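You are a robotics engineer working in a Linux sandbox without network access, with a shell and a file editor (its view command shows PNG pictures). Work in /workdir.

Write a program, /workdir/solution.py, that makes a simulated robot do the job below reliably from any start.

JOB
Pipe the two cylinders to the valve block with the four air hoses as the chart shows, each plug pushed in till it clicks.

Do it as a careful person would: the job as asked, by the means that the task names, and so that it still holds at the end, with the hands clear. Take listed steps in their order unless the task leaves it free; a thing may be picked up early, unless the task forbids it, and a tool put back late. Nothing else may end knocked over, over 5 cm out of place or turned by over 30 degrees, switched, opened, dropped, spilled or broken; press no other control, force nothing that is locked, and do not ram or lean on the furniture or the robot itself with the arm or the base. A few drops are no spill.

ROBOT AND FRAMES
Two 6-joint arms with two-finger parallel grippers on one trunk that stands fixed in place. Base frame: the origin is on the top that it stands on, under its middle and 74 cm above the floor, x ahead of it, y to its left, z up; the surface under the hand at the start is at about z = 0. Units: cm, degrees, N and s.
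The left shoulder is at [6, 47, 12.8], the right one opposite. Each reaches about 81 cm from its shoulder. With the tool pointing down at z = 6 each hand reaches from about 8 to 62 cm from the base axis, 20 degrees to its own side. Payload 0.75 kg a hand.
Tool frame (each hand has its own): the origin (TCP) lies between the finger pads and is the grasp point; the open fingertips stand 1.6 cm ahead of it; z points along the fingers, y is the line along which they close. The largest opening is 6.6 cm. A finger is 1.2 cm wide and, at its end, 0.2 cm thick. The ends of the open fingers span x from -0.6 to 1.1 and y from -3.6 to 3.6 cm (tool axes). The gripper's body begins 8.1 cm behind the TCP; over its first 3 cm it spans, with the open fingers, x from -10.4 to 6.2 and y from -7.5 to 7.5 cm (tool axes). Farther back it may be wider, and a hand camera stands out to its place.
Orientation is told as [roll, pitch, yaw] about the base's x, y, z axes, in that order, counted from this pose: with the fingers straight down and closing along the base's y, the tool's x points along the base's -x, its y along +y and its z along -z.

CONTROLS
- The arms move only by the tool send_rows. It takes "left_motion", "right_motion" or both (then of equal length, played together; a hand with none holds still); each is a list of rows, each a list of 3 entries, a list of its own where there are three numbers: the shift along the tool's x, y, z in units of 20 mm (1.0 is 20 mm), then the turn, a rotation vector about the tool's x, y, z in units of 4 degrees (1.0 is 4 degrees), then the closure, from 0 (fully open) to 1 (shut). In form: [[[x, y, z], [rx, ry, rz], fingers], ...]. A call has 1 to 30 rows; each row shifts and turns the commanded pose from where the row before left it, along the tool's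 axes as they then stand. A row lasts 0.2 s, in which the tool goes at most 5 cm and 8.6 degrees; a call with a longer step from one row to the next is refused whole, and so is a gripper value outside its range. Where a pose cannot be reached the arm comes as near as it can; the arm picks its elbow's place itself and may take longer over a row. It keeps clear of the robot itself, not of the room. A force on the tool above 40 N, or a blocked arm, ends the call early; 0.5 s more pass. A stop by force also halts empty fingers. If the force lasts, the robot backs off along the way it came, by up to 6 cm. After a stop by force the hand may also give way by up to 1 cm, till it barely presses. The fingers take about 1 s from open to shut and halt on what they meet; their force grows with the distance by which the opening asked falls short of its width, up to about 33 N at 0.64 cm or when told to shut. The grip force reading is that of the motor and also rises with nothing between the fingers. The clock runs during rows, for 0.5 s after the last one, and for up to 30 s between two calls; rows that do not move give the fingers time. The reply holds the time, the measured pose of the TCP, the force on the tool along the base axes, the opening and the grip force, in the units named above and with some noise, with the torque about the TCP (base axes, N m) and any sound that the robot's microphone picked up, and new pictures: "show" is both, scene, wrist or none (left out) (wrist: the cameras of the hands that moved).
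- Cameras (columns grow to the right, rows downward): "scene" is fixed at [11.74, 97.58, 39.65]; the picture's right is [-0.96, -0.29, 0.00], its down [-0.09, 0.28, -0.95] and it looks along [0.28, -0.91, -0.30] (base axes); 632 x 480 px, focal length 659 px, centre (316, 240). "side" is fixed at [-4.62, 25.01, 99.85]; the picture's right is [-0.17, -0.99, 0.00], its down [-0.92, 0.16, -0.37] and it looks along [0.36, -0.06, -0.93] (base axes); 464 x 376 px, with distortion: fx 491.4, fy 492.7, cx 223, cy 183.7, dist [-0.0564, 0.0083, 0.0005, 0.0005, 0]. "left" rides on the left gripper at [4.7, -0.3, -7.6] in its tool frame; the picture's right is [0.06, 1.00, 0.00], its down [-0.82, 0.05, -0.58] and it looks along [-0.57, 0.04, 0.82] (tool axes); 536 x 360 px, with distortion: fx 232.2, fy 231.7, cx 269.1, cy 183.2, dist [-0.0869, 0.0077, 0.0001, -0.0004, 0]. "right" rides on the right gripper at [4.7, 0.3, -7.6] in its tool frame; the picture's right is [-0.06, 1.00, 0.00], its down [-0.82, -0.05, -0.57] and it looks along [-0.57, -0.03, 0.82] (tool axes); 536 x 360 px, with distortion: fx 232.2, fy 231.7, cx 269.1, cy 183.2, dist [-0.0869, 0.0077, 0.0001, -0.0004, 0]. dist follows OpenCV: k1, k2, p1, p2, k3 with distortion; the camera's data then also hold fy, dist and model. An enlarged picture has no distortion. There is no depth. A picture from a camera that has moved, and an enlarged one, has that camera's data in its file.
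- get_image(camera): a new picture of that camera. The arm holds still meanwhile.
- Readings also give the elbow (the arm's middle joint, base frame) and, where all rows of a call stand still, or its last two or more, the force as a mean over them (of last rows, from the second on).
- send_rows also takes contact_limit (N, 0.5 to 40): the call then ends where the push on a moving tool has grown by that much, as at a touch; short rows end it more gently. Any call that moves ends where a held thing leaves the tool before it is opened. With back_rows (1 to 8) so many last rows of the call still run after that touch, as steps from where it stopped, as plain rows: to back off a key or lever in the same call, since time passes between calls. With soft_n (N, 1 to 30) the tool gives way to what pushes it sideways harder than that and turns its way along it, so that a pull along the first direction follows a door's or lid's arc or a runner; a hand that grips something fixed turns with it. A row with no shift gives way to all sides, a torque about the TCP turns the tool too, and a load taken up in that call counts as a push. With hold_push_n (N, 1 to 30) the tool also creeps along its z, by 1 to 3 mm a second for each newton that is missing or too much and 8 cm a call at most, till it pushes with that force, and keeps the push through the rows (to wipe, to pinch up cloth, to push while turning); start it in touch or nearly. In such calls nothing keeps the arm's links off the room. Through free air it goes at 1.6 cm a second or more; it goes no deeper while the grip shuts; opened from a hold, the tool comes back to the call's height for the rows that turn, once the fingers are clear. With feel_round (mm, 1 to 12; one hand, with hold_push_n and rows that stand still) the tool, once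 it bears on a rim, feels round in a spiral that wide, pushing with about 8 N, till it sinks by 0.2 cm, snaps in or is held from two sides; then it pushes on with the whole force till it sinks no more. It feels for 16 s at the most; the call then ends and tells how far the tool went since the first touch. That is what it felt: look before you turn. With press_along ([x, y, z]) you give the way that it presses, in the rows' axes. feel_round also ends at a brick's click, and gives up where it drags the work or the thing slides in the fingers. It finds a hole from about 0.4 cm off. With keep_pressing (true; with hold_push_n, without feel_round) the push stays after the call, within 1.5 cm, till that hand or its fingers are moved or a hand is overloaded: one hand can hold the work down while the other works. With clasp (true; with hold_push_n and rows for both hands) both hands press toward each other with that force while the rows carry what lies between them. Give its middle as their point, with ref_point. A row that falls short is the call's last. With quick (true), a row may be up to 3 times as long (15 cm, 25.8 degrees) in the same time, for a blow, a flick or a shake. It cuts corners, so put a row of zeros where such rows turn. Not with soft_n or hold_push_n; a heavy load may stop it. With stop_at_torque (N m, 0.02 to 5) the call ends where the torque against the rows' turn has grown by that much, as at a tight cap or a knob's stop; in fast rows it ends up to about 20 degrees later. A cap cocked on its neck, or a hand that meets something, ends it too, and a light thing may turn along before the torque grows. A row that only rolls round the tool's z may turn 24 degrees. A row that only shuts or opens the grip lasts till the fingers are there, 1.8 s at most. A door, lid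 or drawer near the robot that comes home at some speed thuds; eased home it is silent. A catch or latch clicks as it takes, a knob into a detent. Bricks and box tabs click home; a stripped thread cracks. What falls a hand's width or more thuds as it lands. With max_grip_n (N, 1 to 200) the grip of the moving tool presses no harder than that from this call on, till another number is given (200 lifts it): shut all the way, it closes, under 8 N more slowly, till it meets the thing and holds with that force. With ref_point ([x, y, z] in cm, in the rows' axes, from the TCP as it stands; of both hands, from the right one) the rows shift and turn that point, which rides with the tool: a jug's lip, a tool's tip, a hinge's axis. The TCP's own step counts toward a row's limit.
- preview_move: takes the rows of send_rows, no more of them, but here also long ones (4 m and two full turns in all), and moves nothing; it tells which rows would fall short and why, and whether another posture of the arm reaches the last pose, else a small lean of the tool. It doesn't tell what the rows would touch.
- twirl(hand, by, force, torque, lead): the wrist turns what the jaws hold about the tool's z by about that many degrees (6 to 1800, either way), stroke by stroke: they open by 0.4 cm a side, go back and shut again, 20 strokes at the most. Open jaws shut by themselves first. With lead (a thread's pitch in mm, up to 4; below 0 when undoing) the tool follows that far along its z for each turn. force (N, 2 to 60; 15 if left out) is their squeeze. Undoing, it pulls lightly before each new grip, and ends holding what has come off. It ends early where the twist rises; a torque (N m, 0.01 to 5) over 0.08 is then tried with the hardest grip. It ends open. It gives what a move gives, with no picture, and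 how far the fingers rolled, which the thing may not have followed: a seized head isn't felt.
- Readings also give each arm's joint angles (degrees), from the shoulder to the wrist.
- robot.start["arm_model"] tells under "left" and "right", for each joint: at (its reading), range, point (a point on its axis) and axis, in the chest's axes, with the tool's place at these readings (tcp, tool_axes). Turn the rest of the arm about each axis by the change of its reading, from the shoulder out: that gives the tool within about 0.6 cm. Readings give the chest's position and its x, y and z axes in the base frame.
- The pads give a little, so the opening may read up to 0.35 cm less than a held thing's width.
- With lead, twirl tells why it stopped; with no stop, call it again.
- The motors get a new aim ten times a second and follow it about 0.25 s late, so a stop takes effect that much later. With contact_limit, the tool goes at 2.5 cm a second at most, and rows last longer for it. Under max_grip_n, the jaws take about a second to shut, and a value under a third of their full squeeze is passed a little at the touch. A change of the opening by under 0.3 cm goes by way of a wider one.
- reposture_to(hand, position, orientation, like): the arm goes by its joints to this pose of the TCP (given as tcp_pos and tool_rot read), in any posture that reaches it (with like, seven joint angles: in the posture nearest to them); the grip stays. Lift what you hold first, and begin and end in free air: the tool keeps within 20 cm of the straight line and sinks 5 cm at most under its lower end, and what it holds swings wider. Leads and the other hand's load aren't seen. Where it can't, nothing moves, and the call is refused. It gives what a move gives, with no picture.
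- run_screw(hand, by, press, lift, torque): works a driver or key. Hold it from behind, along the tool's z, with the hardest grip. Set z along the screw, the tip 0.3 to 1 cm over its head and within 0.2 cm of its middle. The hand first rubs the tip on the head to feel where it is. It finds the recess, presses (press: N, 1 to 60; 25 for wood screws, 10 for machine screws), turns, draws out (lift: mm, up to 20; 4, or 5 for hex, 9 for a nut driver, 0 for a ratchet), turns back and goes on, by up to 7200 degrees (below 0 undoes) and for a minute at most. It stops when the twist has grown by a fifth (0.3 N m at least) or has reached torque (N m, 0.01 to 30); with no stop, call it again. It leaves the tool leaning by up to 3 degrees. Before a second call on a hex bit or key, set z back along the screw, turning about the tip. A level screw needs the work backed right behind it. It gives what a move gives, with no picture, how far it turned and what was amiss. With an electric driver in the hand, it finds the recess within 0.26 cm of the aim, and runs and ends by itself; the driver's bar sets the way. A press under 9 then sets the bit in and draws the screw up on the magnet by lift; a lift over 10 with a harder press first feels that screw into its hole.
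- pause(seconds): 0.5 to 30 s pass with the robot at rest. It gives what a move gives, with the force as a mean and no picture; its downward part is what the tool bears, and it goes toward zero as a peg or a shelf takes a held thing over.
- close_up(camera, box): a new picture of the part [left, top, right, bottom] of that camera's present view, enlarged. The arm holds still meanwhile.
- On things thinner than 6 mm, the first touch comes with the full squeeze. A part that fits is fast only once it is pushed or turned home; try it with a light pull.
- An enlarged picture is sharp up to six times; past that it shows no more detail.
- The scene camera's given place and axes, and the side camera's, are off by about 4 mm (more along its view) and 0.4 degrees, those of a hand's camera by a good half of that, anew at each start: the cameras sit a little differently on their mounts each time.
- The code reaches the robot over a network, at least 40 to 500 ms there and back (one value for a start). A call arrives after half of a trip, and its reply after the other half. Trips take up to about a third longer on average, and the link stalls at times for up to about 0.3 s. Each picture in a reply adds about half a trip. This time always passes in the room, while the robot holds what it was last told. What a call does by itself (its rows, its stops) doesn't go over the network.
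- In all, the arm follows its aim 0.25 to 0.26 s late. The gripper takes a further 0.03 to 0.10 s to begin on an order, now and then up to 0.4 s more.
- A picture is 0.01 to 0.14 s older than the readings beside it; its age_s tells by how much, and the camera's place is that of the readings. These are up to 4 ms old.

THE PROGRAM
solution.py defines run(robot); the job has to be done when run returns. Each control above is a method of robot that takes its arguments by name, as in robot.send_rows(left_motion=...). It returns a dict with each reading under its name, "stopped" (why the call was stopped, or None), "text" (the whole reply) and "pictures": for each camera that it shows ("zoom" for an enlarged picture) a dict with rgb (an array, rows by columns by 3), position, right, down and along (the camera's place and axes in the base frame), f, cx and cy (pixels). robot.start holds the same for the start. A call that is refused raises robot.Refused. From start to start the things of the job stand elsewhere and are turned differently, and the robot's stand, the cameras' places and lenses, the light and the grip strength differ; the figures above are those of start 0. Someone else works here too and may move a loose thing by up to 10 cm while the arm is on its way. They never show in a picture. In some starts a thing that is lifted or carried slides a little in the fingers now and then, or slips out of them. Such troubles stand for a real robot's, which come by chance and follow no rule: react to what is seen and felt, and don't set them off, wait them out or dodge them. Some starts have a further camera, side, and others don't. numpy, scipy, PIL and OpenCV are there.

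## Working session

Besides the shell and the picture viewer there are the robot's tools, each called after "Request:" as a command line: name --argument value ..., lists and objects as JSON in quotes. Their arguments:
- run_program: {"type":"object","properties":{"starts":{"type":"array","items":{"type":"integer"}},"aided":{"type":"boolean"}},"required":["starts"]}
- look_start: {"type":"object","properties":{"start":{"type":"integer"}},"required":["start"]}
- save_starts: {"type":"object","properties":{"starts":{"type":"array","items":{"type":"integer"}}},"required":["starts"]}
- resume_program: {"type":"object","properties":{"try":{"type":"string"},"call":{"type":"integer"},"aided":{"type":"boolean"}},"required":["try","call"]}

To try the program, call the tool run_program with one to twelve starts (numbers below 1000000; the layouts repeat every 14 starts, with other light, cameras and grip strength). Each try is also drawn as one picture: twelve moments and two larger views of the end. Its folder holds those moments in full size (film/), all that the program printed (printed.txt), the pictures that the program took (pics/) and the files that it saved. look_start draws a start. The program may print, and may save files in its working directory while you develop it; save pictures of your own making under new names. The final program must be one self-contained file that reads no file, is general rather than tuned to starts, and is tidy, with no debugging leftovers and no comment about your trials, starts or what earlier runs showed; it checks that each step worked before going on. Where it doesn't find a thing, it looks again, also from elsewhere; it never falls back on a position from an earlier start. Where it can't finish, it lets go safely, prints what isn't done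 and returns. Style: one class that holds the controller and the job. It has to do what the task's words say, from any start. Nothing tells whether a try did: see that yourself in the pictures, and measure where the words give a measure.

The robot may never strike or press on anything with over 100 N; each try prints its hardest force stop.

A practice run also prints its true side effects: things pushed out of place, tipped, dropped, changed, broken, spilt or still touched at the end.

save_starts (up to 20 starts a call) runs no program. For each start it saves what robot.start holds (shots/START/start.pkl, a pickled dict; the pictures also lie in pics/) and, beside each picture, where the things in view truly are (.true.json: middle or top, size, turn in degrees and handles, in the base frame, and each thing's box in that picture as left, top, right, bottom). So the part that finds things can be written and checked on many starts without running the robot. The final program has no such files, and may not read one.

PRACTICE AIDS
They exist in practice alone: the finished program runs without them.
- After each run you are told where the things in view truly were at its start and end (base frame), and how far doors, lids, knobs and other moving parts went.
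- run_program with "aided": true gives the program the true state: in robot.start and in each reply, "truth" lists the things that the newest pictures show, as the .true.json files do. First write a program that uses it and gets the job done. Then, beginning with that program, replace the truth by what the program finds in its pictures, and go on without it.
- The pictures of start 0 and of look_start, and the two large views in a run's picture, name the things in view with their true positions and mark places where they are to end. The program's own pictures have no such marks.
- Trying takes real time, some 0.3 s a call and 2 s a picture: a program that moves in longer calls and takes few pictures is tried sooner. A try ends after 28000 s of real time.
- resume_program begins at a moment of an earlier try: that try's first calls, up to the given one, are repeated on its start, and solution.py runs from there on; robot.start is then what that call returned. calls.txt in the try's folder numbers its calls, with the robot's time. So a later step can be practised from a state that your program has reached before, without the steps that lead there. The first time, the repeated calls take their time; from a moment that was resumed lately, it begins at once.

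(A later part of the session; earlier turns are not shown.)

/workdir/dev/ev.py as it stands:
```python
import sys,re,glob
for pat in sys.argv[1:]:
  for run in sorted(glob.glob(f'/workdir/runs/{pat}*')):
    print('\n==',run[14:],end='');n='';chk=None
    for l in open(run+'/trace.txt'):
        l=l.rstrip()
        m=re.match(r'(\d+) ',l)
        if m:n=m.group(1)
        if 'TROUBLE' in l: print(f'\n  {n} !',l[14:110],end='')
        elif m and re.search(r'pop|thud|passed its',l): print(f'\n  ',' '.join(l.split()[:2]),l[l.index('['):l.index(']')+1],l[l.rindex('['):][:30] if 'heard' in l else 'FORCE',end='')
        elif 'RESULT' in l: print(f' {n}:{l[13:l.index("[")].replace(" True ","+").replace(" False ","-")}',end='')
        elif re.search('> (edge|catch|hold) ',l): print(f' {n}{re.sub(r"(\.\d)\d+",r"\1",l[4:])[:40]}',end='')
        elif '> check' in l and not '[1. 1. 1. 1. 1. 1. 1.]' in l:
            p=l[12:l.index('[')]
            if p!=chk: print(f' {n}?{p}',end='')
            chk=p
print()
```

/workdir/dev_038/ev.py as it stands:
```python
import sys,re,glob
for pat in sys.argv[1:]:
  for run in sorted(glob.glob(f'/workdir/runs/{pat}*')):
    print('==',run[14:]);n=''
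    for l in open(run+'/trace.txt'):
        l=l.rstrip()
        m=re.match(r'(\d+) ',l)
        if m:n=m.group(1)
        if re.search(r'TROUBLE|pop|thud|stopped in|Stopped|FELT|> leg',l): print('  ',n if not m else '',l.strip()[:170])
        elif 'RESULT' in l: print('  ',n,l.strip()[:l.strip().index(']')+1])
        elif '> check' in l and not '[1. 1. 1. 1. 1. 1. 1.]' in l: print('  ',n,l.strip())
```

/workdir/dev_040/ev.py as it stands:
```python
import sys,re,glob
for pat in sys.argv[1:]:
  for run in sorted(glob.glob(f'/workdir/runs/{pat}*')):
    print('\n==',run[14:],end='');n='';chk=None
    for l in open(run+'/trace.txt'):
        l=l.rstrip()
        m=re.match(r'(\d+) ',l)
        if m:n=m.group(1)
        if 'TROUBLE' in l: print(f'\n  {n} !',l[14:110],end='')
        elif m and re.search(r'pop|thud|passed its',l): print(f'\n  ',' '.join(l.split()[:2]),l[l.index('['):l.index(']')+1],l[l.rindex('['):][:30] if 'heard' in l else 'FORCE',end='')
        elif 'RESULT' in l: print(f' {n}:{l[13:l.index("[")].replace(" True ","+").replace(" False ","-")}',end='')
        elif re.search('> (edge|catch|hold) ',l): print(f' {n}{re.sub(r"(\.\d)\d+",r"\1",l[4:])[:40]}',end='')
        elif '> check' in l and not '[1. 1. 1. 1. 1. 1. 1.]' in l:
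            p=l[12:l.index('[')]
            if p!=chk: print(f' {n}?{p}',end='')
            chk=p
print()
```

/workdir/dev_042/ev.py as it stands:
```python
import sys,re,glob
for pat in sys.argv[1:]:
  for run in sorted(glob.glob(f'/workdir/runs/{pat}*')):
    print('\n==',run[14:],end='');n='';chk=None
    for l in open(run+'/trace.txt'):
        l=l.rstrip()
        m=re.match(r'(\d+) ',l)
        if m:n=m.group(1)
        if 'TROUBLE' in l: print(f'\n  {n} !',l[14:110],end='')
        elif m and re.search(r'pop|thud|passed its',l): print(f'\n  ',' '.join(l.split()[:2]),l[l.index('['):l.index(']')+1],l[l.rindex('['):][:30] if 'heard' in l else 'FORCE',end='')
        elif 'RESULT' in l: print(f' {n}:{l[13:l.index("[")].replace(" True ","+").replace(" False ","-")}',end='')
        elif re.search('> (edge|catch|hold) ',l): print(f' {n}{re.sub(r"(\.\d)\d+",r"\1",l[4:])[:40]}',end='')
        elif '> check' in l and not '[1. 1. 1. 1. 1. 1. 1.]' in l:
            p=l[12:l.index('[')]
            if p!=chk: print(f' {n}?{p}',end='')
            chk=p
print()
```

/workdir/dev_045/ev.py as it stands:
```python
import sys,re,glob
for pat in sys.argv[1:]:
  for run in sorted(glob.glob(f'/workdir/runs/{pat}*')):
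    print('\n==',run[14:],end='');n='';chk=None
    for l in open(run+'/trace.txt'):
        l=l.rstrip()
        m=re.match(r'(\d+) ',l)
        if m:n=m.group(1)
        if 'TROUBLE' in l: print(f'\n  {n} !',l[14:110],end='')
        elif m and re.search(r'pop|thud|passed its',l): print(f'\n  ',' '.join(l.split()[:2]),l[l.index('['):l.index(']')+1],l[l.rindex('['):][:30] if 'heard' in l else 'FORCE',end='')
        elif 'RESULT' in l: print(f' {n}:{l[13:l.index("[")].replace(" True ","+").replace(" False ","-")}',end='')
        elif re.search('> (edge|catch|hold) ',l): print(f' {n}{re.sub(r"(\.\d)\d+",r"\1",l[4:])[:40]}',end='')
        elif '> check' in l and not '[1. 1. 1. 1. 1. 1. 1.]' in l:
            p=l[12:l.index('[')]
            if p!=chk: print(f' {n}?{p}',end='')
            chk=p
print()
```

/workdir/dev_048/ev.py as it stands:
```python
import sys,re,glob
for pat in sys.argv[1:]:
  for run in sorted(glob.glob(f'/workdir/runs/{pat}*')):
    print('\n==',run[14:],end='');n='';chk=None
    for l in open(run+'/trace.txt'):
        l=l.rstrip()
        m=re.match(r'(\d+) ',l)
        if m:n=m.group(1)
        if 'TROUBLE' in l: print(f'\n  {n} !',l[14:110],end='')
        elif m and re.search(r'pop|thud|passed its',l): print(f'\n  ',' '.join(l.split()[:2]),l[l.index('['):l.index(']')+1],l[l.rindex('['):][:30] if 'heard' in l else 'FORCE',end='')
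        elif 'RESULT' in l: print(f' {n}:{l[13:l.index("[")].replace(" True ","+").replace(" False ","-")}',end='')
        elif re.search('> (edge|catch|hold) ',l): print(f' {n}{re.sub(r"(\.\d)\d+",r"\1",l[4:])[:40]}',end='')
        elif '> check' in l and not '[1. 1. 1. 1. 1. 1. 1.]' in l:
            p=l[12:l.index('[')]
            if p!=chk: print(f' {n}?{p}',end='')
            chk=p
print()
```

Request:
run_program --starts '[108,66,94,38,56,60,67,75,57,63,65,69]' --aided true

```text
start 108: the program ran to its end; ended at 651 s after 424 calls; force stops 0; side effects: none; picture: runs/049_start108/film.png
truly, at the start (base frame, cm): blue air hose middle [47.8, 4.8, 0.3]; blue hose plug middle [48.0, 25.8, 0.6], turned 179.0 degrees; blue hose plug middle [47.9, -16.2, 0.6], turned 0.0 degrees; yellow air hose middle [42.2, 22.7, 0.3]; yellow hose plug middle [47.0, 43.0, 0.6], turned -11.0 degrees; yellow hose plug middle [39.3, 2.1, 0.6], turned -178.0 degrees; red air hose middle [52.8, 20.4, 0.4]; red hose plug middle [55.3, 41.1, 0.7], turned 176.0 degrees; red hose plug middle [50.8, -0.3, 0.7], turned -4.0 degrees; black air hose middle [42.8, 23.5, 0.3]; black hose plug middle [41.9, 44.5, 0.6], turned 180.0 degrees; black hose plug middle [44.3, 2.7, 0.6], turned -4.0 degrees; plug-in relay middle [36.8, -22.8, 2.0], turned -90.0 degrees; red fuse middle [30.8, -22.8, 1.9], turned -90.0 degrees; plug-in relay middle [36.8, -27.6, 2.0], turned -90.0 degrees; yellow fuse middle [30.8, -27.6, 1.9], turned -90.0 degrees
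truly, at the end (base frame, cm): blue air hose middle [36.9, 22.0, 10.5]; blue hose plug middle [28.2, 20.4, 5.9], turned -27.0 degrees; blue hose plug middle [34.0, 31.5, 5.9], turned 48.0 degrees; yellow air hose middle [26.7, 2.9, 7.8]; yellow hose plug middle [28.3, 16.7, 5.9], turned -21.0 degrees; yellow hose plug middle [27.4, -1.5, 5.9], turned 90.0 degrees; red air hose middle [25.0, 22.6, 7.0]; red hose plug middle [27.6, 31.5, 5.9], turned 89.0 degrees; red hose plug middle [28.2, 13.1, 5.9], turned -36.0 degrees; black air hose middle [37.6, 3.8, 10.5]; black hose plug middle [33.8, -1.5, 5.9], turned -33.0 degrees; black hose plug middle [28.3, 9.5, 5.9], turned 117.0 degrees; terminal plug middle [24.8, -34.0, 1.7], turned -90.0 degrees; power converter middle [30.8, -37.2, 1.8], turned -90.0 degrees; logic card middle [30.8, -32.4, 2.3], turned -90.0 degrees; plug-in relay middle [36.8, -37.2, 2.0], turned -90.0 degrees
DONE {'LIFT DOWN': 'black', 'LIFT UP': 'yellow', '4': 'black', '3': 'red', '2': 'yellow', '1': 'blue', 'LID DOWN': 'blue', 'LID UP': 'red'} 0

start 66: the program ran to its end; ended at 902 s after 583 calls; force stops 1, the hardest at 53 N; side effects: none; picture: runs/049_start66/film.png
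truly, at the start (base frame, cm): blue air hose middle [47.8, 4.8, 0.3]; blue hose plug middle [47.9, 25.8, 0.6], turned 179.0 degrees; blue hose plug middle [47.9, -16.2, 0.6], turned 0.0 degrees; yellow air hose middle [42.2, 22.7, 0.3]; yellow hose plug middle [47.0, 43.0, 0.6], turned -11.0 degrees; yellow hose plug middle [39.3, 2.1, 0.6], turned -178.0 degrees; red air hose middle [52.8, 20.4, 0.4]; red hose plug middle [55.3, 41.1, 0.7], turned 176.0 degrees; red hose plug middle [50.8, -0.2, 0.7], turned -4.0 degrees; black air hose middle [42.8, 23.6, 0.3]; black hose plug middle [41.9, 44.5, 0.6], turned 180.0 degrees; black hose plug middle [44.3, 2.7, 0.6], turned -4.0 degrees; plug-in relay middle [36.8, -22.8, 2.0], turned -90.0 degrees; red fuse middle [30.8, -22.8, 1.9], turned -90.0 degrees; plug-in relay middle [36.8, -27.6, 2.0], turned -90.0 degrees; yellow fuse middle [30.8, -27.6, 1.9], turned -90.0 degrees
truly, at the end (base frame, cm): blue air hose middle [45.5, 5.2, 0.3]; blue hose plug middle [42.9, 26.0, 0.7], turned 4.0 degrees; blue hose plug middle [47.9, -15.6, 0.7], turned 7.0 degrees; yellow air hose middle [41.4, 25.2, 0.3]; yellow hose plug middle [43.3, 46.0, 0.7], turned 170.0 degrees; yellow hose plug middle [39.0, 4.3, 0.7], turned -9.0 degrees; red air hose middle [49.5, 40.1, 10.2]; red hose plug middle [51.5, 40.2, 3.9], turned -43.0 degrees; red hose plug middle [44.3, 34.9, 0.7], turned 167.0 degrees; black air hose middle [42.5, 4.6, 3.8]; black hose plug middle [33.9, -1.5, 5.8], turned -25.0 degrees; black hose plug middle [45.9, 22.6, 0.7], turned -5.0 degrees; air line chart middle [63.1, 23.9, 6.8], turned -90.0 degrees; terminal plug middle [24.8, -34.0, 1.7], turned -90.0 degrees; power converter middle [30.8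, -37.2, 1.8], turned -90.0 degrees; logic card middle [30.8, -32.4, 2.3], turned -90.0 degrees
    > TROUBLE the plug is out of reach
    > TROUBLE the plug is out of reach
    > TROUBLE the plug is out of reach
    > TROUBLE the plug is out of reach
    > TROUBLE the plug is out of reach
ABORT

start 94: the program ran to its end; ended at 572 s after 407 calls; force stops 0; side effects: none; picture: runs/049_start94/film.png
truly, at the start (base frame, cm): blue air hose middle [47.8, 4.8, 0.3]; blue hose plug middle [47.9, 25.8, 0.6], turned 179.0 degrees; blue hose plug middle [47.9, -16.2, 0.6], turned 0.0 degrees; yellow air hose middle [42.2, 22.7, 0.3]; yellow hose plug middle [47.0, 43.0, 0.6], turned -11.0 degrees; yellow hose plug middle [39.3, 2.1, 0.6], turned -178.0 degrees; red air hose middle [52.8, 20.4, 0.4]; red hose plug middle [55.3, 41.1, 0.7], turned 176.0 degrees; red hose plug middle [50.8, -0.2, 0.7], turned -4.0 degrees; black air hose middle [42.8, 23.6, 0.3]; black hose plug middle [41.9, 44.5, 0.6], turned 180.0 degrees; black hose plug middle [44.3, 2.7, 0.6], turned -4.0 degrees; red fuse middle [30.8, -22.8, 1.9], turned -90.0 degrees; plug-in relay middle [36.8, -22.8, 2.0], turned -90.0 degrees; terminal plug middle [24.8, -26.0, 1.7], turned -90.0 degrees; yellow fuse middle [30.8, -27.6, 1.9], turned -90.0 degrees
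truly, at the end (base frame, cm): blue air hose middle [36.9, 21.7, 9.3]; blue hose plug middle [28.3, 20.3, 5.9], turned -31.0 degrees; blue hose plug middle [34.0, 31.5, 5.9], turned 30.0 degrees; yellow air hose middle [25.3, 3.5, 8.4]; yellow hose plug middle [28.3, 16.7, 5.9], turned -20.0 degrees; yellow hose plug middle [27.5, -1.6, 5.8], turned 104.0 degrees; red air hose middle [25.2, 22.6, 7.5]; red hose plug middle [27.6, 31.5, 5.9], turned 91.0 degrees; red hose plug middle [28.3, 13.1, 5.9], turned -38.0 degrees; black air hose middle [37.8, 4.1, 10.2]; black hose plug middle [33.9, -1.5, 5.8], turned -22.0 degrees; black hose plug middle [28.3, 9.6, 5.8], turned 109.0 degrees; terminal plug middle [24.8, -34.0, 1.7], turned -90.0 degrees; power converter middle [30.8, -37.2, 1.8], turned -90.0 degrees; logic card middle [30.8, -32.4, 2.3], turned -90.0 degrees; plug-in relay middle [36.8, -37.2, 2.0], turned -90.0 degrees
DONE {'LIFT DOWN': 'black', 'LIFT UP': 'yellow', '4': 'black', '3': 'red', '2': 'yellow', '1': 'blue', 'LID DOWN': 'blue', 'LID UP': 'red'} 0

start 38: the program ran to its end; ended at 653 s after 407 calls; force stops 0; side effects: none; picture: runs/049_start38/film.png
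truly, at the start (base frame, cm): blue air hose middle [47.8, 4.8, 0.3]; blue hose plug middle [48.0, 25.8, 0.6], turned 179.0 degrees; blue hose plug middle [47.9, -16.2, 0.6], turned 0.0 degrees; yellow air hose middle [42.2, 22.7, 0.3]; yellow hose plug middle [47.0, 43.0, 0.6], turned -11.0 degrees; yellow hose plug middle [39.3, 2.1, 0.6], turned -178.0 degrees; red air hose middle [52.8, 20.4, 0.4]; red hose plug middle [55.3, 41.1, 0.7], turned 176.0 degrees; red hose plug middle [50.8, -0.3, 0.7], turned -4.0 degrees; black air hose middle [42.8, 23.5, 0.3]; black hose plug middle [41.9, 44.5, 0.6], turned 180.0 degrees; black hose plug middle [44.3, 2.7, 0.6], turned -4.0 degrees; red fuse middle [30.8, -22.8, 1.9], turned -90.0 degrees; plug-in relay middle [36.8, -22.8, 2.0], turned -90.0 degrees; terminal plug middle [24.8, -26.0, 1.7], turned -90.0 degrees; yellow fuse middle [30.8, -27.6, 1.9], turned -90.0 degrees
truly, at the end (base frame, cm): blue air hose middle [36.6, 21.5, 8.7]; blue hose plug middle [28.3, 20.3, 5.9], turned -26.0 degrees; blue hose plug middle [34.0, 31.5, 5.9], turned 15.0 degrees; yellow air hose middle [24.6, 4.1, 8.5]; yellow hose plug middle [28.3, 16.7, 5.9], turned -21.0 degrees; yellow hose plug middle [27.5, -1.5, 5.8], turned 86.0 degrees; red air hose middle [25.4, 22.4, 7.1]; red hose plug middle [27.6, 31.4, 5.9], turned 92.0 degrees; red hose plug middle [28.3, 13.1, 5.9], turned -51.0 degrees; black air hose middle [37.6, 2.9, 9.5]; black hose plug middle [33.9, -1.5, 5.8], turned -27.0 degrees; black hose plug middle [28.3, 9.5, 5.9], turned 74.0 degrees; terminal plug middle [24.8, -34.0, 1.7], turned -90.0 degrees; power converter middle [30.8, -37.2, 1.8], turned -90.0 degrees; logic card middle [30.8, -32.4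, 2.3], turned -90.0 degrees; plug-in relay middle [36.8, -37.2, 2.0], turned -90.0 degrees
DONE {'LIFT DOWN': 'black', 'LIFT UP': 'yellow', '4': 'black', '3': 'red', '2': 'yellow', '1': 'blue', 'LID DOWN': 'blue', 'LID UP': 'red'} 0

start 56: the program ran to its end; ended at 659 s after 472 calls; force stops 0; side effects: none; picture: runs/049_start56/film.png
truly, at the start (base frame, cm): blue air hose middle [42.7, 6.4, 0.3]; blue hose plug middle [43.2, 27.4, 0.6], turned 179.0 degrees; blue hose plug middle [42.2, -14.6, 0.6], turned 0.0 degrees; yellow air hose middle [38.1, 21.1, 0.3]; yellow hose plug middle [39.2, 42.0, 0.6], turned -4.0 degrees; yellow hose plug middle [36.8, 0.2, 0.6], turned 177.0 degrees; red air hose middle [48.9, 21.5, 0.4]; red hose plug middle [51.7, 42.2, 0.7], turned -12.0 degrees; red hose plug middle [46.3, 0.8, 0.6], turned 175.0 degrees; black air hose middle [41.3, 12.6, 0.5]; black hose plug middle [40.8, 33.6, 0.6], turned -180.0 degrees; black hose plug middle [45.4, -7.7, 0.6], turned 19.0 degrees; plug-in relay middle [31.8, -37.2, 2.0], turned -90.0 degrees; relay unit chassis middle [30.3, -56.0, 4.1], turned -90.0 degrees; plug-in relay middle [31.8, -32.4, 2.0], turned -90.0 degrees; power converter middle [25.8, -37.2, 1.8], turned -90.0 degrees
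truly, at the end (base frame, cm): blue air hose middle [32.0, 21.9, 8.7]; blue hose plug middle [23.3, 20.3, 5.9], turned -22.0 degrees; blue hose plug middle [29.0, 31.5, 5.9], turned 34.0 degrees; yellow air hose middle [20.4, 3.2, 8.2]; yellow hose plug middle [23.3, 16.7, 5.9], turned -20.0 degrees; yellow hose plug middle [22.5, -1.6, 5.8], turned 65.0 degrees; red air hose middle [20.2, 21.2, 11.5]; red hose plug middle [22.5, 31.5, 5.9], turned 93.0 degrees; red hose plug middle [23.3, 13.1, 5.9], turned 6.0 degrees; black air hose middle [32.7, 3.3, 10.0]; black hose plug middle [28.9, -1.6, 5.9], turned -5.0 degrees; black hose plug middle [23.3, 9.5, 5.9], turned 77.0 degrees; power converter middle [25.8, -37.2, 1.8], turned -90.0 degrees; plug-in relay middle [31.8, -37.2, 2.0], turned -90.0 degrees; logic card middle [25.8, -32.4, 2.3], turned -90.0 degrees; terminal plug middle [19.8, -34.0, 1.7], turned -90.0 degrees
DONE {'LIFT DOWN': 'black', 'LIFT UP': 'yellow', '4': 'black', '3': 'red', '2': 'yellow', '1': 'blue', 'LID DOWN': 'blue', 'LID UP': 'red'} 0

start 60: the program ran to its end; ended at 714 s after 497 calls; force stops 0; side effects: none; picture: runs/049_start60/film.png
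truly, at the start (base frame, cm): blue air hose middle [41.7, 24.6, 0.5]; blue hose plug middle [38.6, 45.0, 0.7], turned 14.0 degrees; blue hose plug middle [38.8, 4.2, 0.7], turned 168.0 degrees; yellow air hose middle [39.7, 7.8, 0.4]; yellow hose plug middle [34.8, 27.7, 0.6], turned 26.0 degrees; yellow hose plug middle [40.5, -13.1, 0.6], turned -179.0 degrees; red air hose middle [47.7, 21.4, 0.4]; red hose plug middle [50.6, 42.0, 0.7], turned 176.0 degrees; red hose plug middle [45.5, 0.7, 0.6], turned -5.0 degrees; black air hose middle [38.0, 13.6, 0.4]; black hose plug middle [46.9, 32.2, 0.7], turned 147.0 degrees; black hose plug middle [36.0, -6.6, 0.6], turned 7.0 degrees; plug-in relay middle [31.8, -22.8, 2.0], turned -90.0 degrees; red fuse middle [25.8, -22.8, 1.9], turned -90.0 degrees; terminal plug middle [19.8, -26.0, 1.7], turned -90.0 degrees; plug-in relay middle [31.8, -27.6, 2.0], turned -90.0 degrees
truly, at the end (base frame, cm): blue air hose middle [30.5, 20.9, 8.2]; blue hose plug middle [23.3, 20.3, 5.9], turned 162.0 degrees; blue hose plug middle [29.0, 31.5, 5.9], turned -178.0 degrees; yellow air hose middle [21.4, 2.9, 7.8]; yellow hose plug middle [23.3, 16.7, 5.9], turned -35.0 degrees; yellow hose plug middle [22.5, -1.6, 5.9], turned 99.0 degrees; red air hose middle [24.5, 19.3, 7.8]; red hose plug middle [22.6, 31.5, 5.9], turned -121.0 degrees; red hose plug middle [23.2, 13.1, 5.9], turned -38.0 degrees; black air hose middle [32.5, 3.6, 10.5]; black hose plug middle [28.9, -1.6, 5.9], turned -96.0 degrees; black hose plug middle [23.3, 9.5, 5.9], turned 164.0 degrees; power converter middle [25.8, -37.2, 1.8], turned -90.0 degrees; logic card middle [25.8, -32.4, 2.3], turned -90.0 degrees; plug-in relay middle [31.8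, -37.2, 2.0], turned -90.0 degrees; terminal plug middle [19.8, -34.0, 1.7], turned -90.0 degrees
    > TROUBLE another hose was taken along
DONE {'LIFT DOWN': 'black', 'LIFT UP': 'yellow', '4': 'black', '3': 'red', '2': 'yellow', '1': 'blue', 'LID DOWN': 'blue', 'LID UP': 'red'} 0

start 67: the program ran to its end; ended at 579 s after 433 calls; force stops 0; side effects: none; picture: runs/049_start67/film.png
truly, at the start (base frame, cm): blue air hose middle [44.1, 6.8, 0.3]; blue hose plug middle [43.0, 27.7, 0.6], turned -177.0 degrees; blue hose plug middle [45.4, -14.2, 0.6], turned 3.0 degrees; yellow air hose middle [35.5, 14.9, 1.4]; yellow hose plug middle [31.8, 34.9, 1.9], turned -104.0 degrees; yellow hose plug middle [36.7, -5.9, 0.6], turned 0.0 degrees; red air hose middle [47.7, 21.4, 0.4]; red hose plug middle [50.2, 42.1, 0.7], turned -16.0 degrees; red hose plug middle [45.5, 0.7, 0.7], turned 173.0 degrees; black air hose middle [38.0, 23.2, 0.3]; black hose plug middle [36.0, 44.1, 0.6], turned -171.0 degrees; black hose plug middle [40.0, 2.3, 0.6], turned 5.0 degrees; plug-in relay middle [31.8, -37.2, 2.0], turned -90.0 degrees; relay unit chassis middle [30.3, -56.0, 4.1], turned -90.0 degrees; plug-in relay middle [31.8, -32.4, 2.0], turned -90.0 degrees; main board middle [43.8, -30.0, 2.5], turned -90.0 degrees
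truly, at the end (base frame, cm): blue air hose middle [31.7, 22.0, 11.8]; blue hose plug middle [23.3, 20.3, 5.9], turned -34.0 degrees; blue hose plug middle [29.0, 31.5, 5.9], turned 45.0 degrees; yellow air hose middle [21.6, 4.0, 9.1]; yellow hose plug middle [23.3, 16.7, 5.9], turned -5.0 degrees; yellow hose plug middle [22.5, -1.5, 5.8], turned 112.0 degrees; red air hose middle [21.7, 19.0, 7.8]; red hose plug middle [22.6, 31.5, 5.9], turned 178.0 degrees; red hose plug middle [23.3, 13.1, 5.9], turned 129.0 degrees; black air hose middle [33.0, 4.1, 8.3]; black hose plug middle [28.9, -1.6, 5.9], turned -20.0 degrees; black hose plug middle [23.3, 9.5, 5.9], turned 112.0 degrees; power converter middle [25.8, -37.2, 1.8], turned -90.0 degrees; plug-in relay middle [31.8, -37.2, 2.0], turned -90.0 degrees; logic card middle [25.8, -32.4, 2.3], turned -90.0 degrees; terminal plug middle [19.8, -34.0, 1.7], turned -90.0 degrees
DONE {'LIFT DOWN': 'black', 'LIFT UP': 'yellow', '4': 'black', '3': 'red', '2': 'yellow', '1': 'blue', 'LID DOWN': 'blue', 'LID UP': 'red'} 0

start 75: the program ran to its end; ended at 705 s after 516 calls; force stops 0; side effects: none; picture: runs/049_start75/film.png
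truly, at the start (base frame, cm): blue air hose middle [47.0, 8.8, 0.4]; blue hose plug middle [42.5, 29.0, 0.6], turned -158.0 degrees; blue hose plug middle [52.3, -11.0, 0.7], turned 14.0 degrees; yellow air hose middle [36.9, 22.0, 0.3]; yellow hose plug middle [37.1, 43.0, 0.6], turned -1.0 degrees; yellow hose plug middle [36.5, 1.1, 0.6], turned 179.0 degrees; red air hose middle [46.2, 20.1, 0.3]; red hose plug middle [45.8, 41.0, 0.6], turned 2.0 degrees; red hose plug middle [46.4, -0.8, 0.6], turned -179.0 degrees; black air hose middle [40.4, 20.5, 0.3]; black hose plug middle [40.6, 41.5, 0.7], turned 179.0 degrees; black hose plug middle [40.1, -0.5, 0.7], turned -1.0 degrees; plug-in relay middle [31.8, -22.8, 2.0], turned -90.0 degrees; red fuse middle [25.8, -22.8, 1.9], turned -90.0 degrees; plug-in relay middle [31.8, -27.6, 2.0], turned -90.0 degrees; terminal plug middle [19.8, -26.0, 1.7], turned -90.0 degrees
truly, at the end (base frame, cm): blue air hose middle [27.4, 26.1, 8.2]; blue hose plug middle [23.2, 20.4, 5.9], turned -137.0 degrees; blue hose plug middle [29.0, 31.5, 5.9], turned -178.0 degrees; yellow air hose middle [20.0, 4.1, 8.7]; yellow hose plug middle [23.3, 16.7, 5.9], turned -84.0 degrees; yellow hose plug middle [22.5, -1.6, 5.8], turned 163.0 degrees; red air hose middle [21.5, 17.8, 8.7]; red hose plug middle [22.6, 31.5, 5.9], turned -118.0 degrees; red hose plug middle [23.3, 13.1, 5.9], turned 130.0 degrees; black air hose middle [32.7, 3.4, 9.7]; black hose plug middle [28.9, -1.5, 5.8], turned -23.0 degrees; black hose plug middle [23.3, 9.5, 5.9], turned 80.0 degrees; power converter middle [25.8, -37.2, 1.8], turned -90.0 degrees; logic card middle [25.8, -32.4, 2.3], turned -90.0 degrees; plug-in relay middle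 [31.8, -37.2, 2.0], turned -90.0 degrees; terminal plug middle [19.8, -34.0, 1.7], turned -90.0 degrees
    > TROUBLE another hose was taken along
    > TROUBLE another hose was taken along
DONE {'LIFT DOWN': 'black', 'LIFT UP': 'yellow', '4': 'black', '3': 'red', '2': 'yellow', '1': 'blue', 'LID DOWN': 'blue', 'LID UP': 'red'} 0

start 57: the program ran to its end; ended at 448 s after 320 calls; force stops 0; side effects: none; picture: runs/049_start57/film.png
truly, at the start (base frame, cm): blue air hose middle [36.3, 7.5, 0.4]; blue hose plug middle [35.4, 28.5, 0.6], turned 0.0 degrees; blue hose plug middle [36.6, -13.5, 0.6], turned 180.0 degrees; yellow air hose middle [32.0, 5.7, 0.3]; yellow hose plug middle [31.3, 26.7, 0.6], turned 2.0 degrees; yellow hose plug middle [32.4, -15.2, 0.6], turned -179.0 degrees; red air hose middle [41.6, 14.5, 0.3]; red hose plug middle [41.7, 35.4, 0.6], turned 0.0 degrees; red hose plug middle [41.4, -6.5, 0.6], turned 180.0 degrees; black air hose middle [37.3, 21.3, 0.3]; black hose plug middle [40.5, 41.7, 0.7], turned 179.0 degrees; black hose plug middle [33.6, 0.9, 0.7], turned 178.0 degrees; air line chart middle [53.2, 15.0, 13.3], turned -90.0 degrees; plug-in relay middle [26.8, -22.8, 2.0], turned -90.0 degrees; red fuse middle [20.8, -22.8, 1.9], turned -90.0 degrees; plug-in relay middle [26.8, -27.6, 2.0], turned -90.0 degrees
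truly, at the end (base frame, cm): blue air hose middle [26.4, 21.8, 11.6]; blue hose plug middle [18.3, 20.3, 5.9], turned -23.0 degrees; blue hose plug middle [24.0, 31.5, 5.9], turned 38.0 degrees; yellow air hose middle [14.9, 3.6, 9.4]; yellow hose plug middle [18.3, 16.7, 5.9], turned -19.0 degrees; yellow hose plug middle [17.6, -1.5, 5.8], turned 19.0 degrees; red air hose middle [23.8, 21.7, 10.8]; red hose plug middle [17.5, 31.4, 5.9], turned 28.0 degrees; red hose plug middle [18.3, 13.1, 5.9], turned 175.0 degrees; black air hose middle [27.4, 3.3, 6.5]; black hose plug middle [23.9, -1.5, 5.8], turned -38.0 degrees; black hose plug middle [18.3, 9.7, 5.9], turned 127.0 degrees; plug-in relay middle [26.8, -37.2, 2.0], turned -90.0 degrees; power converter middle [20.8, -37.2, 1.8], turned -90.0 degrees; plug-in relay middle [26.8, -32.4, 2.0], turned -90.0 degrees; logic card middle [20.8, -32.4, 2.3], turned -90.0 degrees
DONE {'LIFT DOWN': 'black', 'LIFT UP': 'yellow', '4': 'black', '3': 'red', '2': 'yellow', '1': 'blue', 'LID DOWN': 'blue', 'LID UP': 'red'} 0

start 63: the program ran to its end; ended at 434 s after 342 calls; force stops 0; side effects: none; picture: runs/049_start63/film.png
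truly, at the start (base frame, cm): blue air hose middle [48.4, 15.0, 0.3]; blue hose plug middle [48.5, 36.0, 0.6], turned -180.0 degrees; blue hose plug middle [48.5, -6.0, 0.6], turned 0.0 degrees; yellow air hose middle [41.0, 15.4, 0.3]; yellow hose plug middle [41.0, 36.4, 0.6], turned 0.0 degrees; yellow hose plug middle [40.8, -5.6, 0.6], turned 180.0 degrees; red air hose middle [51.8, 15.0, 0.3]; red hose plug middle [51.7, 36.0, 0.6], turned 0.0 degrees; red hose plug middle [51.7, -6.0, 0.6], turned 180.0 degrees; black air hose middle [44.9, 19.3, 0.3]; black hose plug middle [44.8, 40.3, 0.7], turned -180.0 degrees; black hose plug middle [45.1, -1.7, 0.7], turned 0.0 degrees; plug-in relay middle [36.8, -22.8, 2.0], turned -90.0 degrees; red fuse middle [30.8, -22.8, 1.9], turned -90.0 degrees; plug-in relay middle [36.8, -27.6, 2.0], turned -90.0 degrees; yellow fuse middle [30.8, -27.6, 1.9], turned -90.0 degrees
truly, at the end (base frame, cm): blue air hose middle [37.3, 22.1, 9.1]; blue hose plug middle [28.3, 20.3, 5.9], turned -35.0 degrees; blue hose plug middle [34.0, 31.5, 5.9], turned 54.0 degrees; yellow air hose middle [27.0, 3.7, 8.8]; yellow hose plug middle [28.3, 16.7, 5.9], turned -17.0 degrees; yellow hose plug middle [27.5, -1.6, 5.9], turned 123.0 degrees; red air hose middle [25.0, 18.1, 8.0]; red hose plug middle [27.6, 31.5, 5.9], turned -110.0 degrees; red hose plug middle [28.2, 13.2, 5.8], turned -169.0 degrees; black air hose middle [37.9, 3.9, 9.3]; black hose plug middle [33.9, -1.6, 5.8], turned -30.0 degrees; black hose plug middle [28.3, 9.6, 5.8], turned 113.0 degrees; power converter middle [30.8, -37.2, 1.8], turned -90.0 degrees; terminal plug middle [24.8, -34.0, 1.7], turned -90.0 degrees; logic card middle [30.8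, -32.4, 2.3], turned -90.0 degrees; plug-in relay middle [36.8, -37.2, 2.0], turned -90.0 degrees
DONE {'LIFT DOWN': 'black', 'LIFT UP': 'yellow', '4': 'black', '3': 'red', '2': 'yellow', '1': 'blue', 'LID DOWN': 'blue', 'LID UP': 'red'} 0

start 65: the program ran to its end; ended at 468 s after 379 calls; force stops 0; side effects: none; picture: runs/049_start65/film.png
truly, at the start (base frame, cm): blue air hose middle [51.1, 8.7, 0.3]; blue hose plug middle [48.7, 29.5, 0.6], turned -173.0 degrees; blue hose plug middle [53.6, -12.1, 0.6], turned 6.0 degrees; yellow air hose middle [39.6, 23.5, 0.3]; yellow hose plug middle [37.3, 44.3, 0.6], turned 6.0 degrees; yellow hose plug middle [41.6, 2.6, 0.6], turned -174.0 degrees; red air hose middle [47.7, 21.9, 0.3]; red hose plug middle [44.8, 42.7, 0.6], turned -171.0 degrees; red hose plug middle [49.1, 1.0, 0.6], turned -1.0 degrees; black air hose middle [47.2, 11.2, 0.3]; black hose plug middle [44.4, 32.0, 0.7], turned -173.0 degrees; black hose plug middle [49.9, -9.6, 0.7], turned 8.0 degrees; red fuse middle [30.8, -22.8, 1.9], turned -90.0 degrees; plug-in relay middle [36.8, -22.8, 2.0], turned -90.0 degrees; terminal plug middle [24.8, -26.0, 1.7], turned -90.0 degrees; yellow fuse middle [30.8, -27.6, 1.9], turned -90.0 degrees
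truly, at the end (base frame, cm): blue air hose middle [36.9, 21.9, 8.4]; blue hose plug middle [28.3, 20.3, 5.9], turned -37.0 degrees; blue hose plug middle [34.0, 31.5, 5.8], turned 52.0 degrees; yellow air hose middle [33.7, 5.0, 9.7]; yellow hose plug middle [28.3, 16.7, 5.9], turned -15.0 degrees; yellow hose plug middle [27.6, -1.6, 5.9], turned 105.0 degrees; red air hose middle [24.3, 17.7, 8.5]; red hose plug middle [27.5, 31.4, 5.9], turned -94.0 degrees; red hose plug middle [28.3, 13.1, 5.9], turned 135.0 degrees; black air hose middle [36.7, 1.4, 9.9]; black hose plug middle [33.8, -1.5, 5.9], turned -26.0 degrees; black hose plug middle [28.3, 9.6, 5.8], turned 125.0 degrees; terminal plug middle [24.8, -34.0, 1.7], turned -90.0 degrees; power converter middle [30.8, -37.2, 1.8], turned -90.0 degrees; logic card middle [30.8, -32.4, 2.3], turned -90.0 degrees; plug-in relay middle [36.8, -37.2, 2.0], turned -90.0 degrees
    > TROUBLE another hose was taken along
DONE {'LIFT DOWN': 'black', 'LIFT UP': 'yellow', '4': 'black', '3': 'red', '2': 'yellow', '1': 'blue', 'LID DOWN': 'blue', 'LID UP': 'red'} 0

start 69: the program ran to its end; ended at 610 s after 390 calls; force stops 0; side effects: none; picture: runs/049_start69/film.png
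truly, at the start (base frame, cm): blue air hose middle [43.4, 15.0, 0.3]; blue hose plug middle [43.2, 35.9, 0.6], turned -175.0 degrees; blue hose plug middle [43.6, -6.0, 0.6], turned 1.0 degrees; yellow air hose middle [36.5, 13.3, 0.3]; yellow hose plug middle [36.2, 34.3, 0.6], turned 0.0 degrees; yellow hose plug middle [36.6, -7.7, 0.6], turned -180.0 degrees; red air hose middle [41.1, 27.0, 0.4]; red hose plug middle [40.8, 47.7, 0.6], turned -172.0 degrees; red hose plug middle [41.0, 6.2, 0.6], turned 7.0 degrees; black air hose middle [40.0, 15.0, 0.3]; black hose plug middle [40.0, 36.0, 0.7], turned -180.0 degrees; black hose plug middle [40.0, -6.0, 0.7], turned 1.0 degrees; plug-in relay middle [31.8, -22.8, 2.0], turned -90.0 degrees; red fuse middle [25.8, -22.8, 1.9], turned -90.0 degrees; air line chart middle [58.2, 15.0, 13.3], turned -90.0 degrees; terminal plug middle [19.8, -26.0, 1.7], turned -90.0 degrees
truly, at the end (base frame, cm): blue air hose middle [31.4, 22.2, 7.0]; blue hose plug middle [23.3, 20.3, 5.9], turned -33.0 degrees; blue hose plug middle [29.0, 31.5, 6.0], turned 60.0 degrees; yellow air hose middle [20.1, 3.8, 8.1]; yellow hose plug middle [23.3, 16.7, 5.9], turned -14.0 degrees; yellow hose plug middle [22.4, -1.5, 5.8], turned 96.0 degrees; red air hose middle [26.0, 21.6, 6.3]; red hose plug middle [22.6, 31.5, 5.9], turned -107.0 degrees; red hose plug middle [23.2, 13.2, 5.9], turned 26.0 degrees; black air hose middle [32.8, 4.3, 10.5]; black hose plug middle [28.9, -1.5, 5.8], turned -24.0 degrees; black hose plug middle [23.3, 9.5, 5.9], turned 114.0 degrees; power converter middle [25.8, -37.2, 1.8], turned -90.0 degrees; logic card middle [25.8, -32.4, 2.3], turned -90.0 degrees; plug-in relay middle [31.8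, -37.2, 2.0], turned -90.0 degrees; terminal plug middle [19.8, -34.0, 1.7], turned -90.0 degrees
DONE {'LIFT DOWN': 'black', 'LIFT UP': 'yellow', '4': 'black', '3': 'red', '2': 'yellow', '1': 'blue', 'LID DOWN': 'blue', 'LID UP': 'red'} 0
```

```bash
cd /workdir; ls runs/049_start66 | head; cd dev; python ev.py 049_start66 | head -150
```

```text
calls.txt
film
film.png
fits.pkl
log.pkl
pics
printed.txt
solution.py
trace.txt

== 049_start66 21> edge red 1.2 1.9 26.0 23> catch 1.0 [-0.1  7.5  0.3 ] 23> hold [22.7 -8.2  0.3 ] [ 0.0 -1.    0.
  63 ! stopped in row 1 (right hand): the held thing left the tool; the commanded pose is now the measu
   92 tow<draw_out [19.24  6.59 19.37] FORCE
  92 ! stopped in row 20 (left hand): the force on the tool passed its limit at 53 N (the readings are  99> catch 1.1 [-0.4  15.4  0.3 ] 99> hold [14.2 24.3  0.3 ] [0.8 0.5 0.  ] 
  120 ! the chart could not be held 182:LIFT DOWN+ 204?4 
   223 lead<bear [  5.37 -17.12  10.65] ['heard: pop'] 241:LIFT DOWN+
  254 ! the plug is out of reach
  266 ! the plug is out of reach
   306 lead<bear [  5.46 -17.32  11.8 ] ['heard: pop'] 329:LIFT DOWN+
  338 ! the plug is out of reach
  346 ! the plug is out of reach
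   386 lead<bear [  5.45 -17.01  10.72] ['heard: pop'] 411:LIFT DOWN+
  424 ! the plug is out of reach
  436 ! the plug is out of reach
   479 lead<bear [  5.29 -17.29  12.16] ['heard: pop'] 503:LIFT DOWN+
   546 lead<bear [  5.42 -17.05  11.02] ['heard: pop'] 570:LIFT DOWN+
  583 ! the plug is out of reach
```

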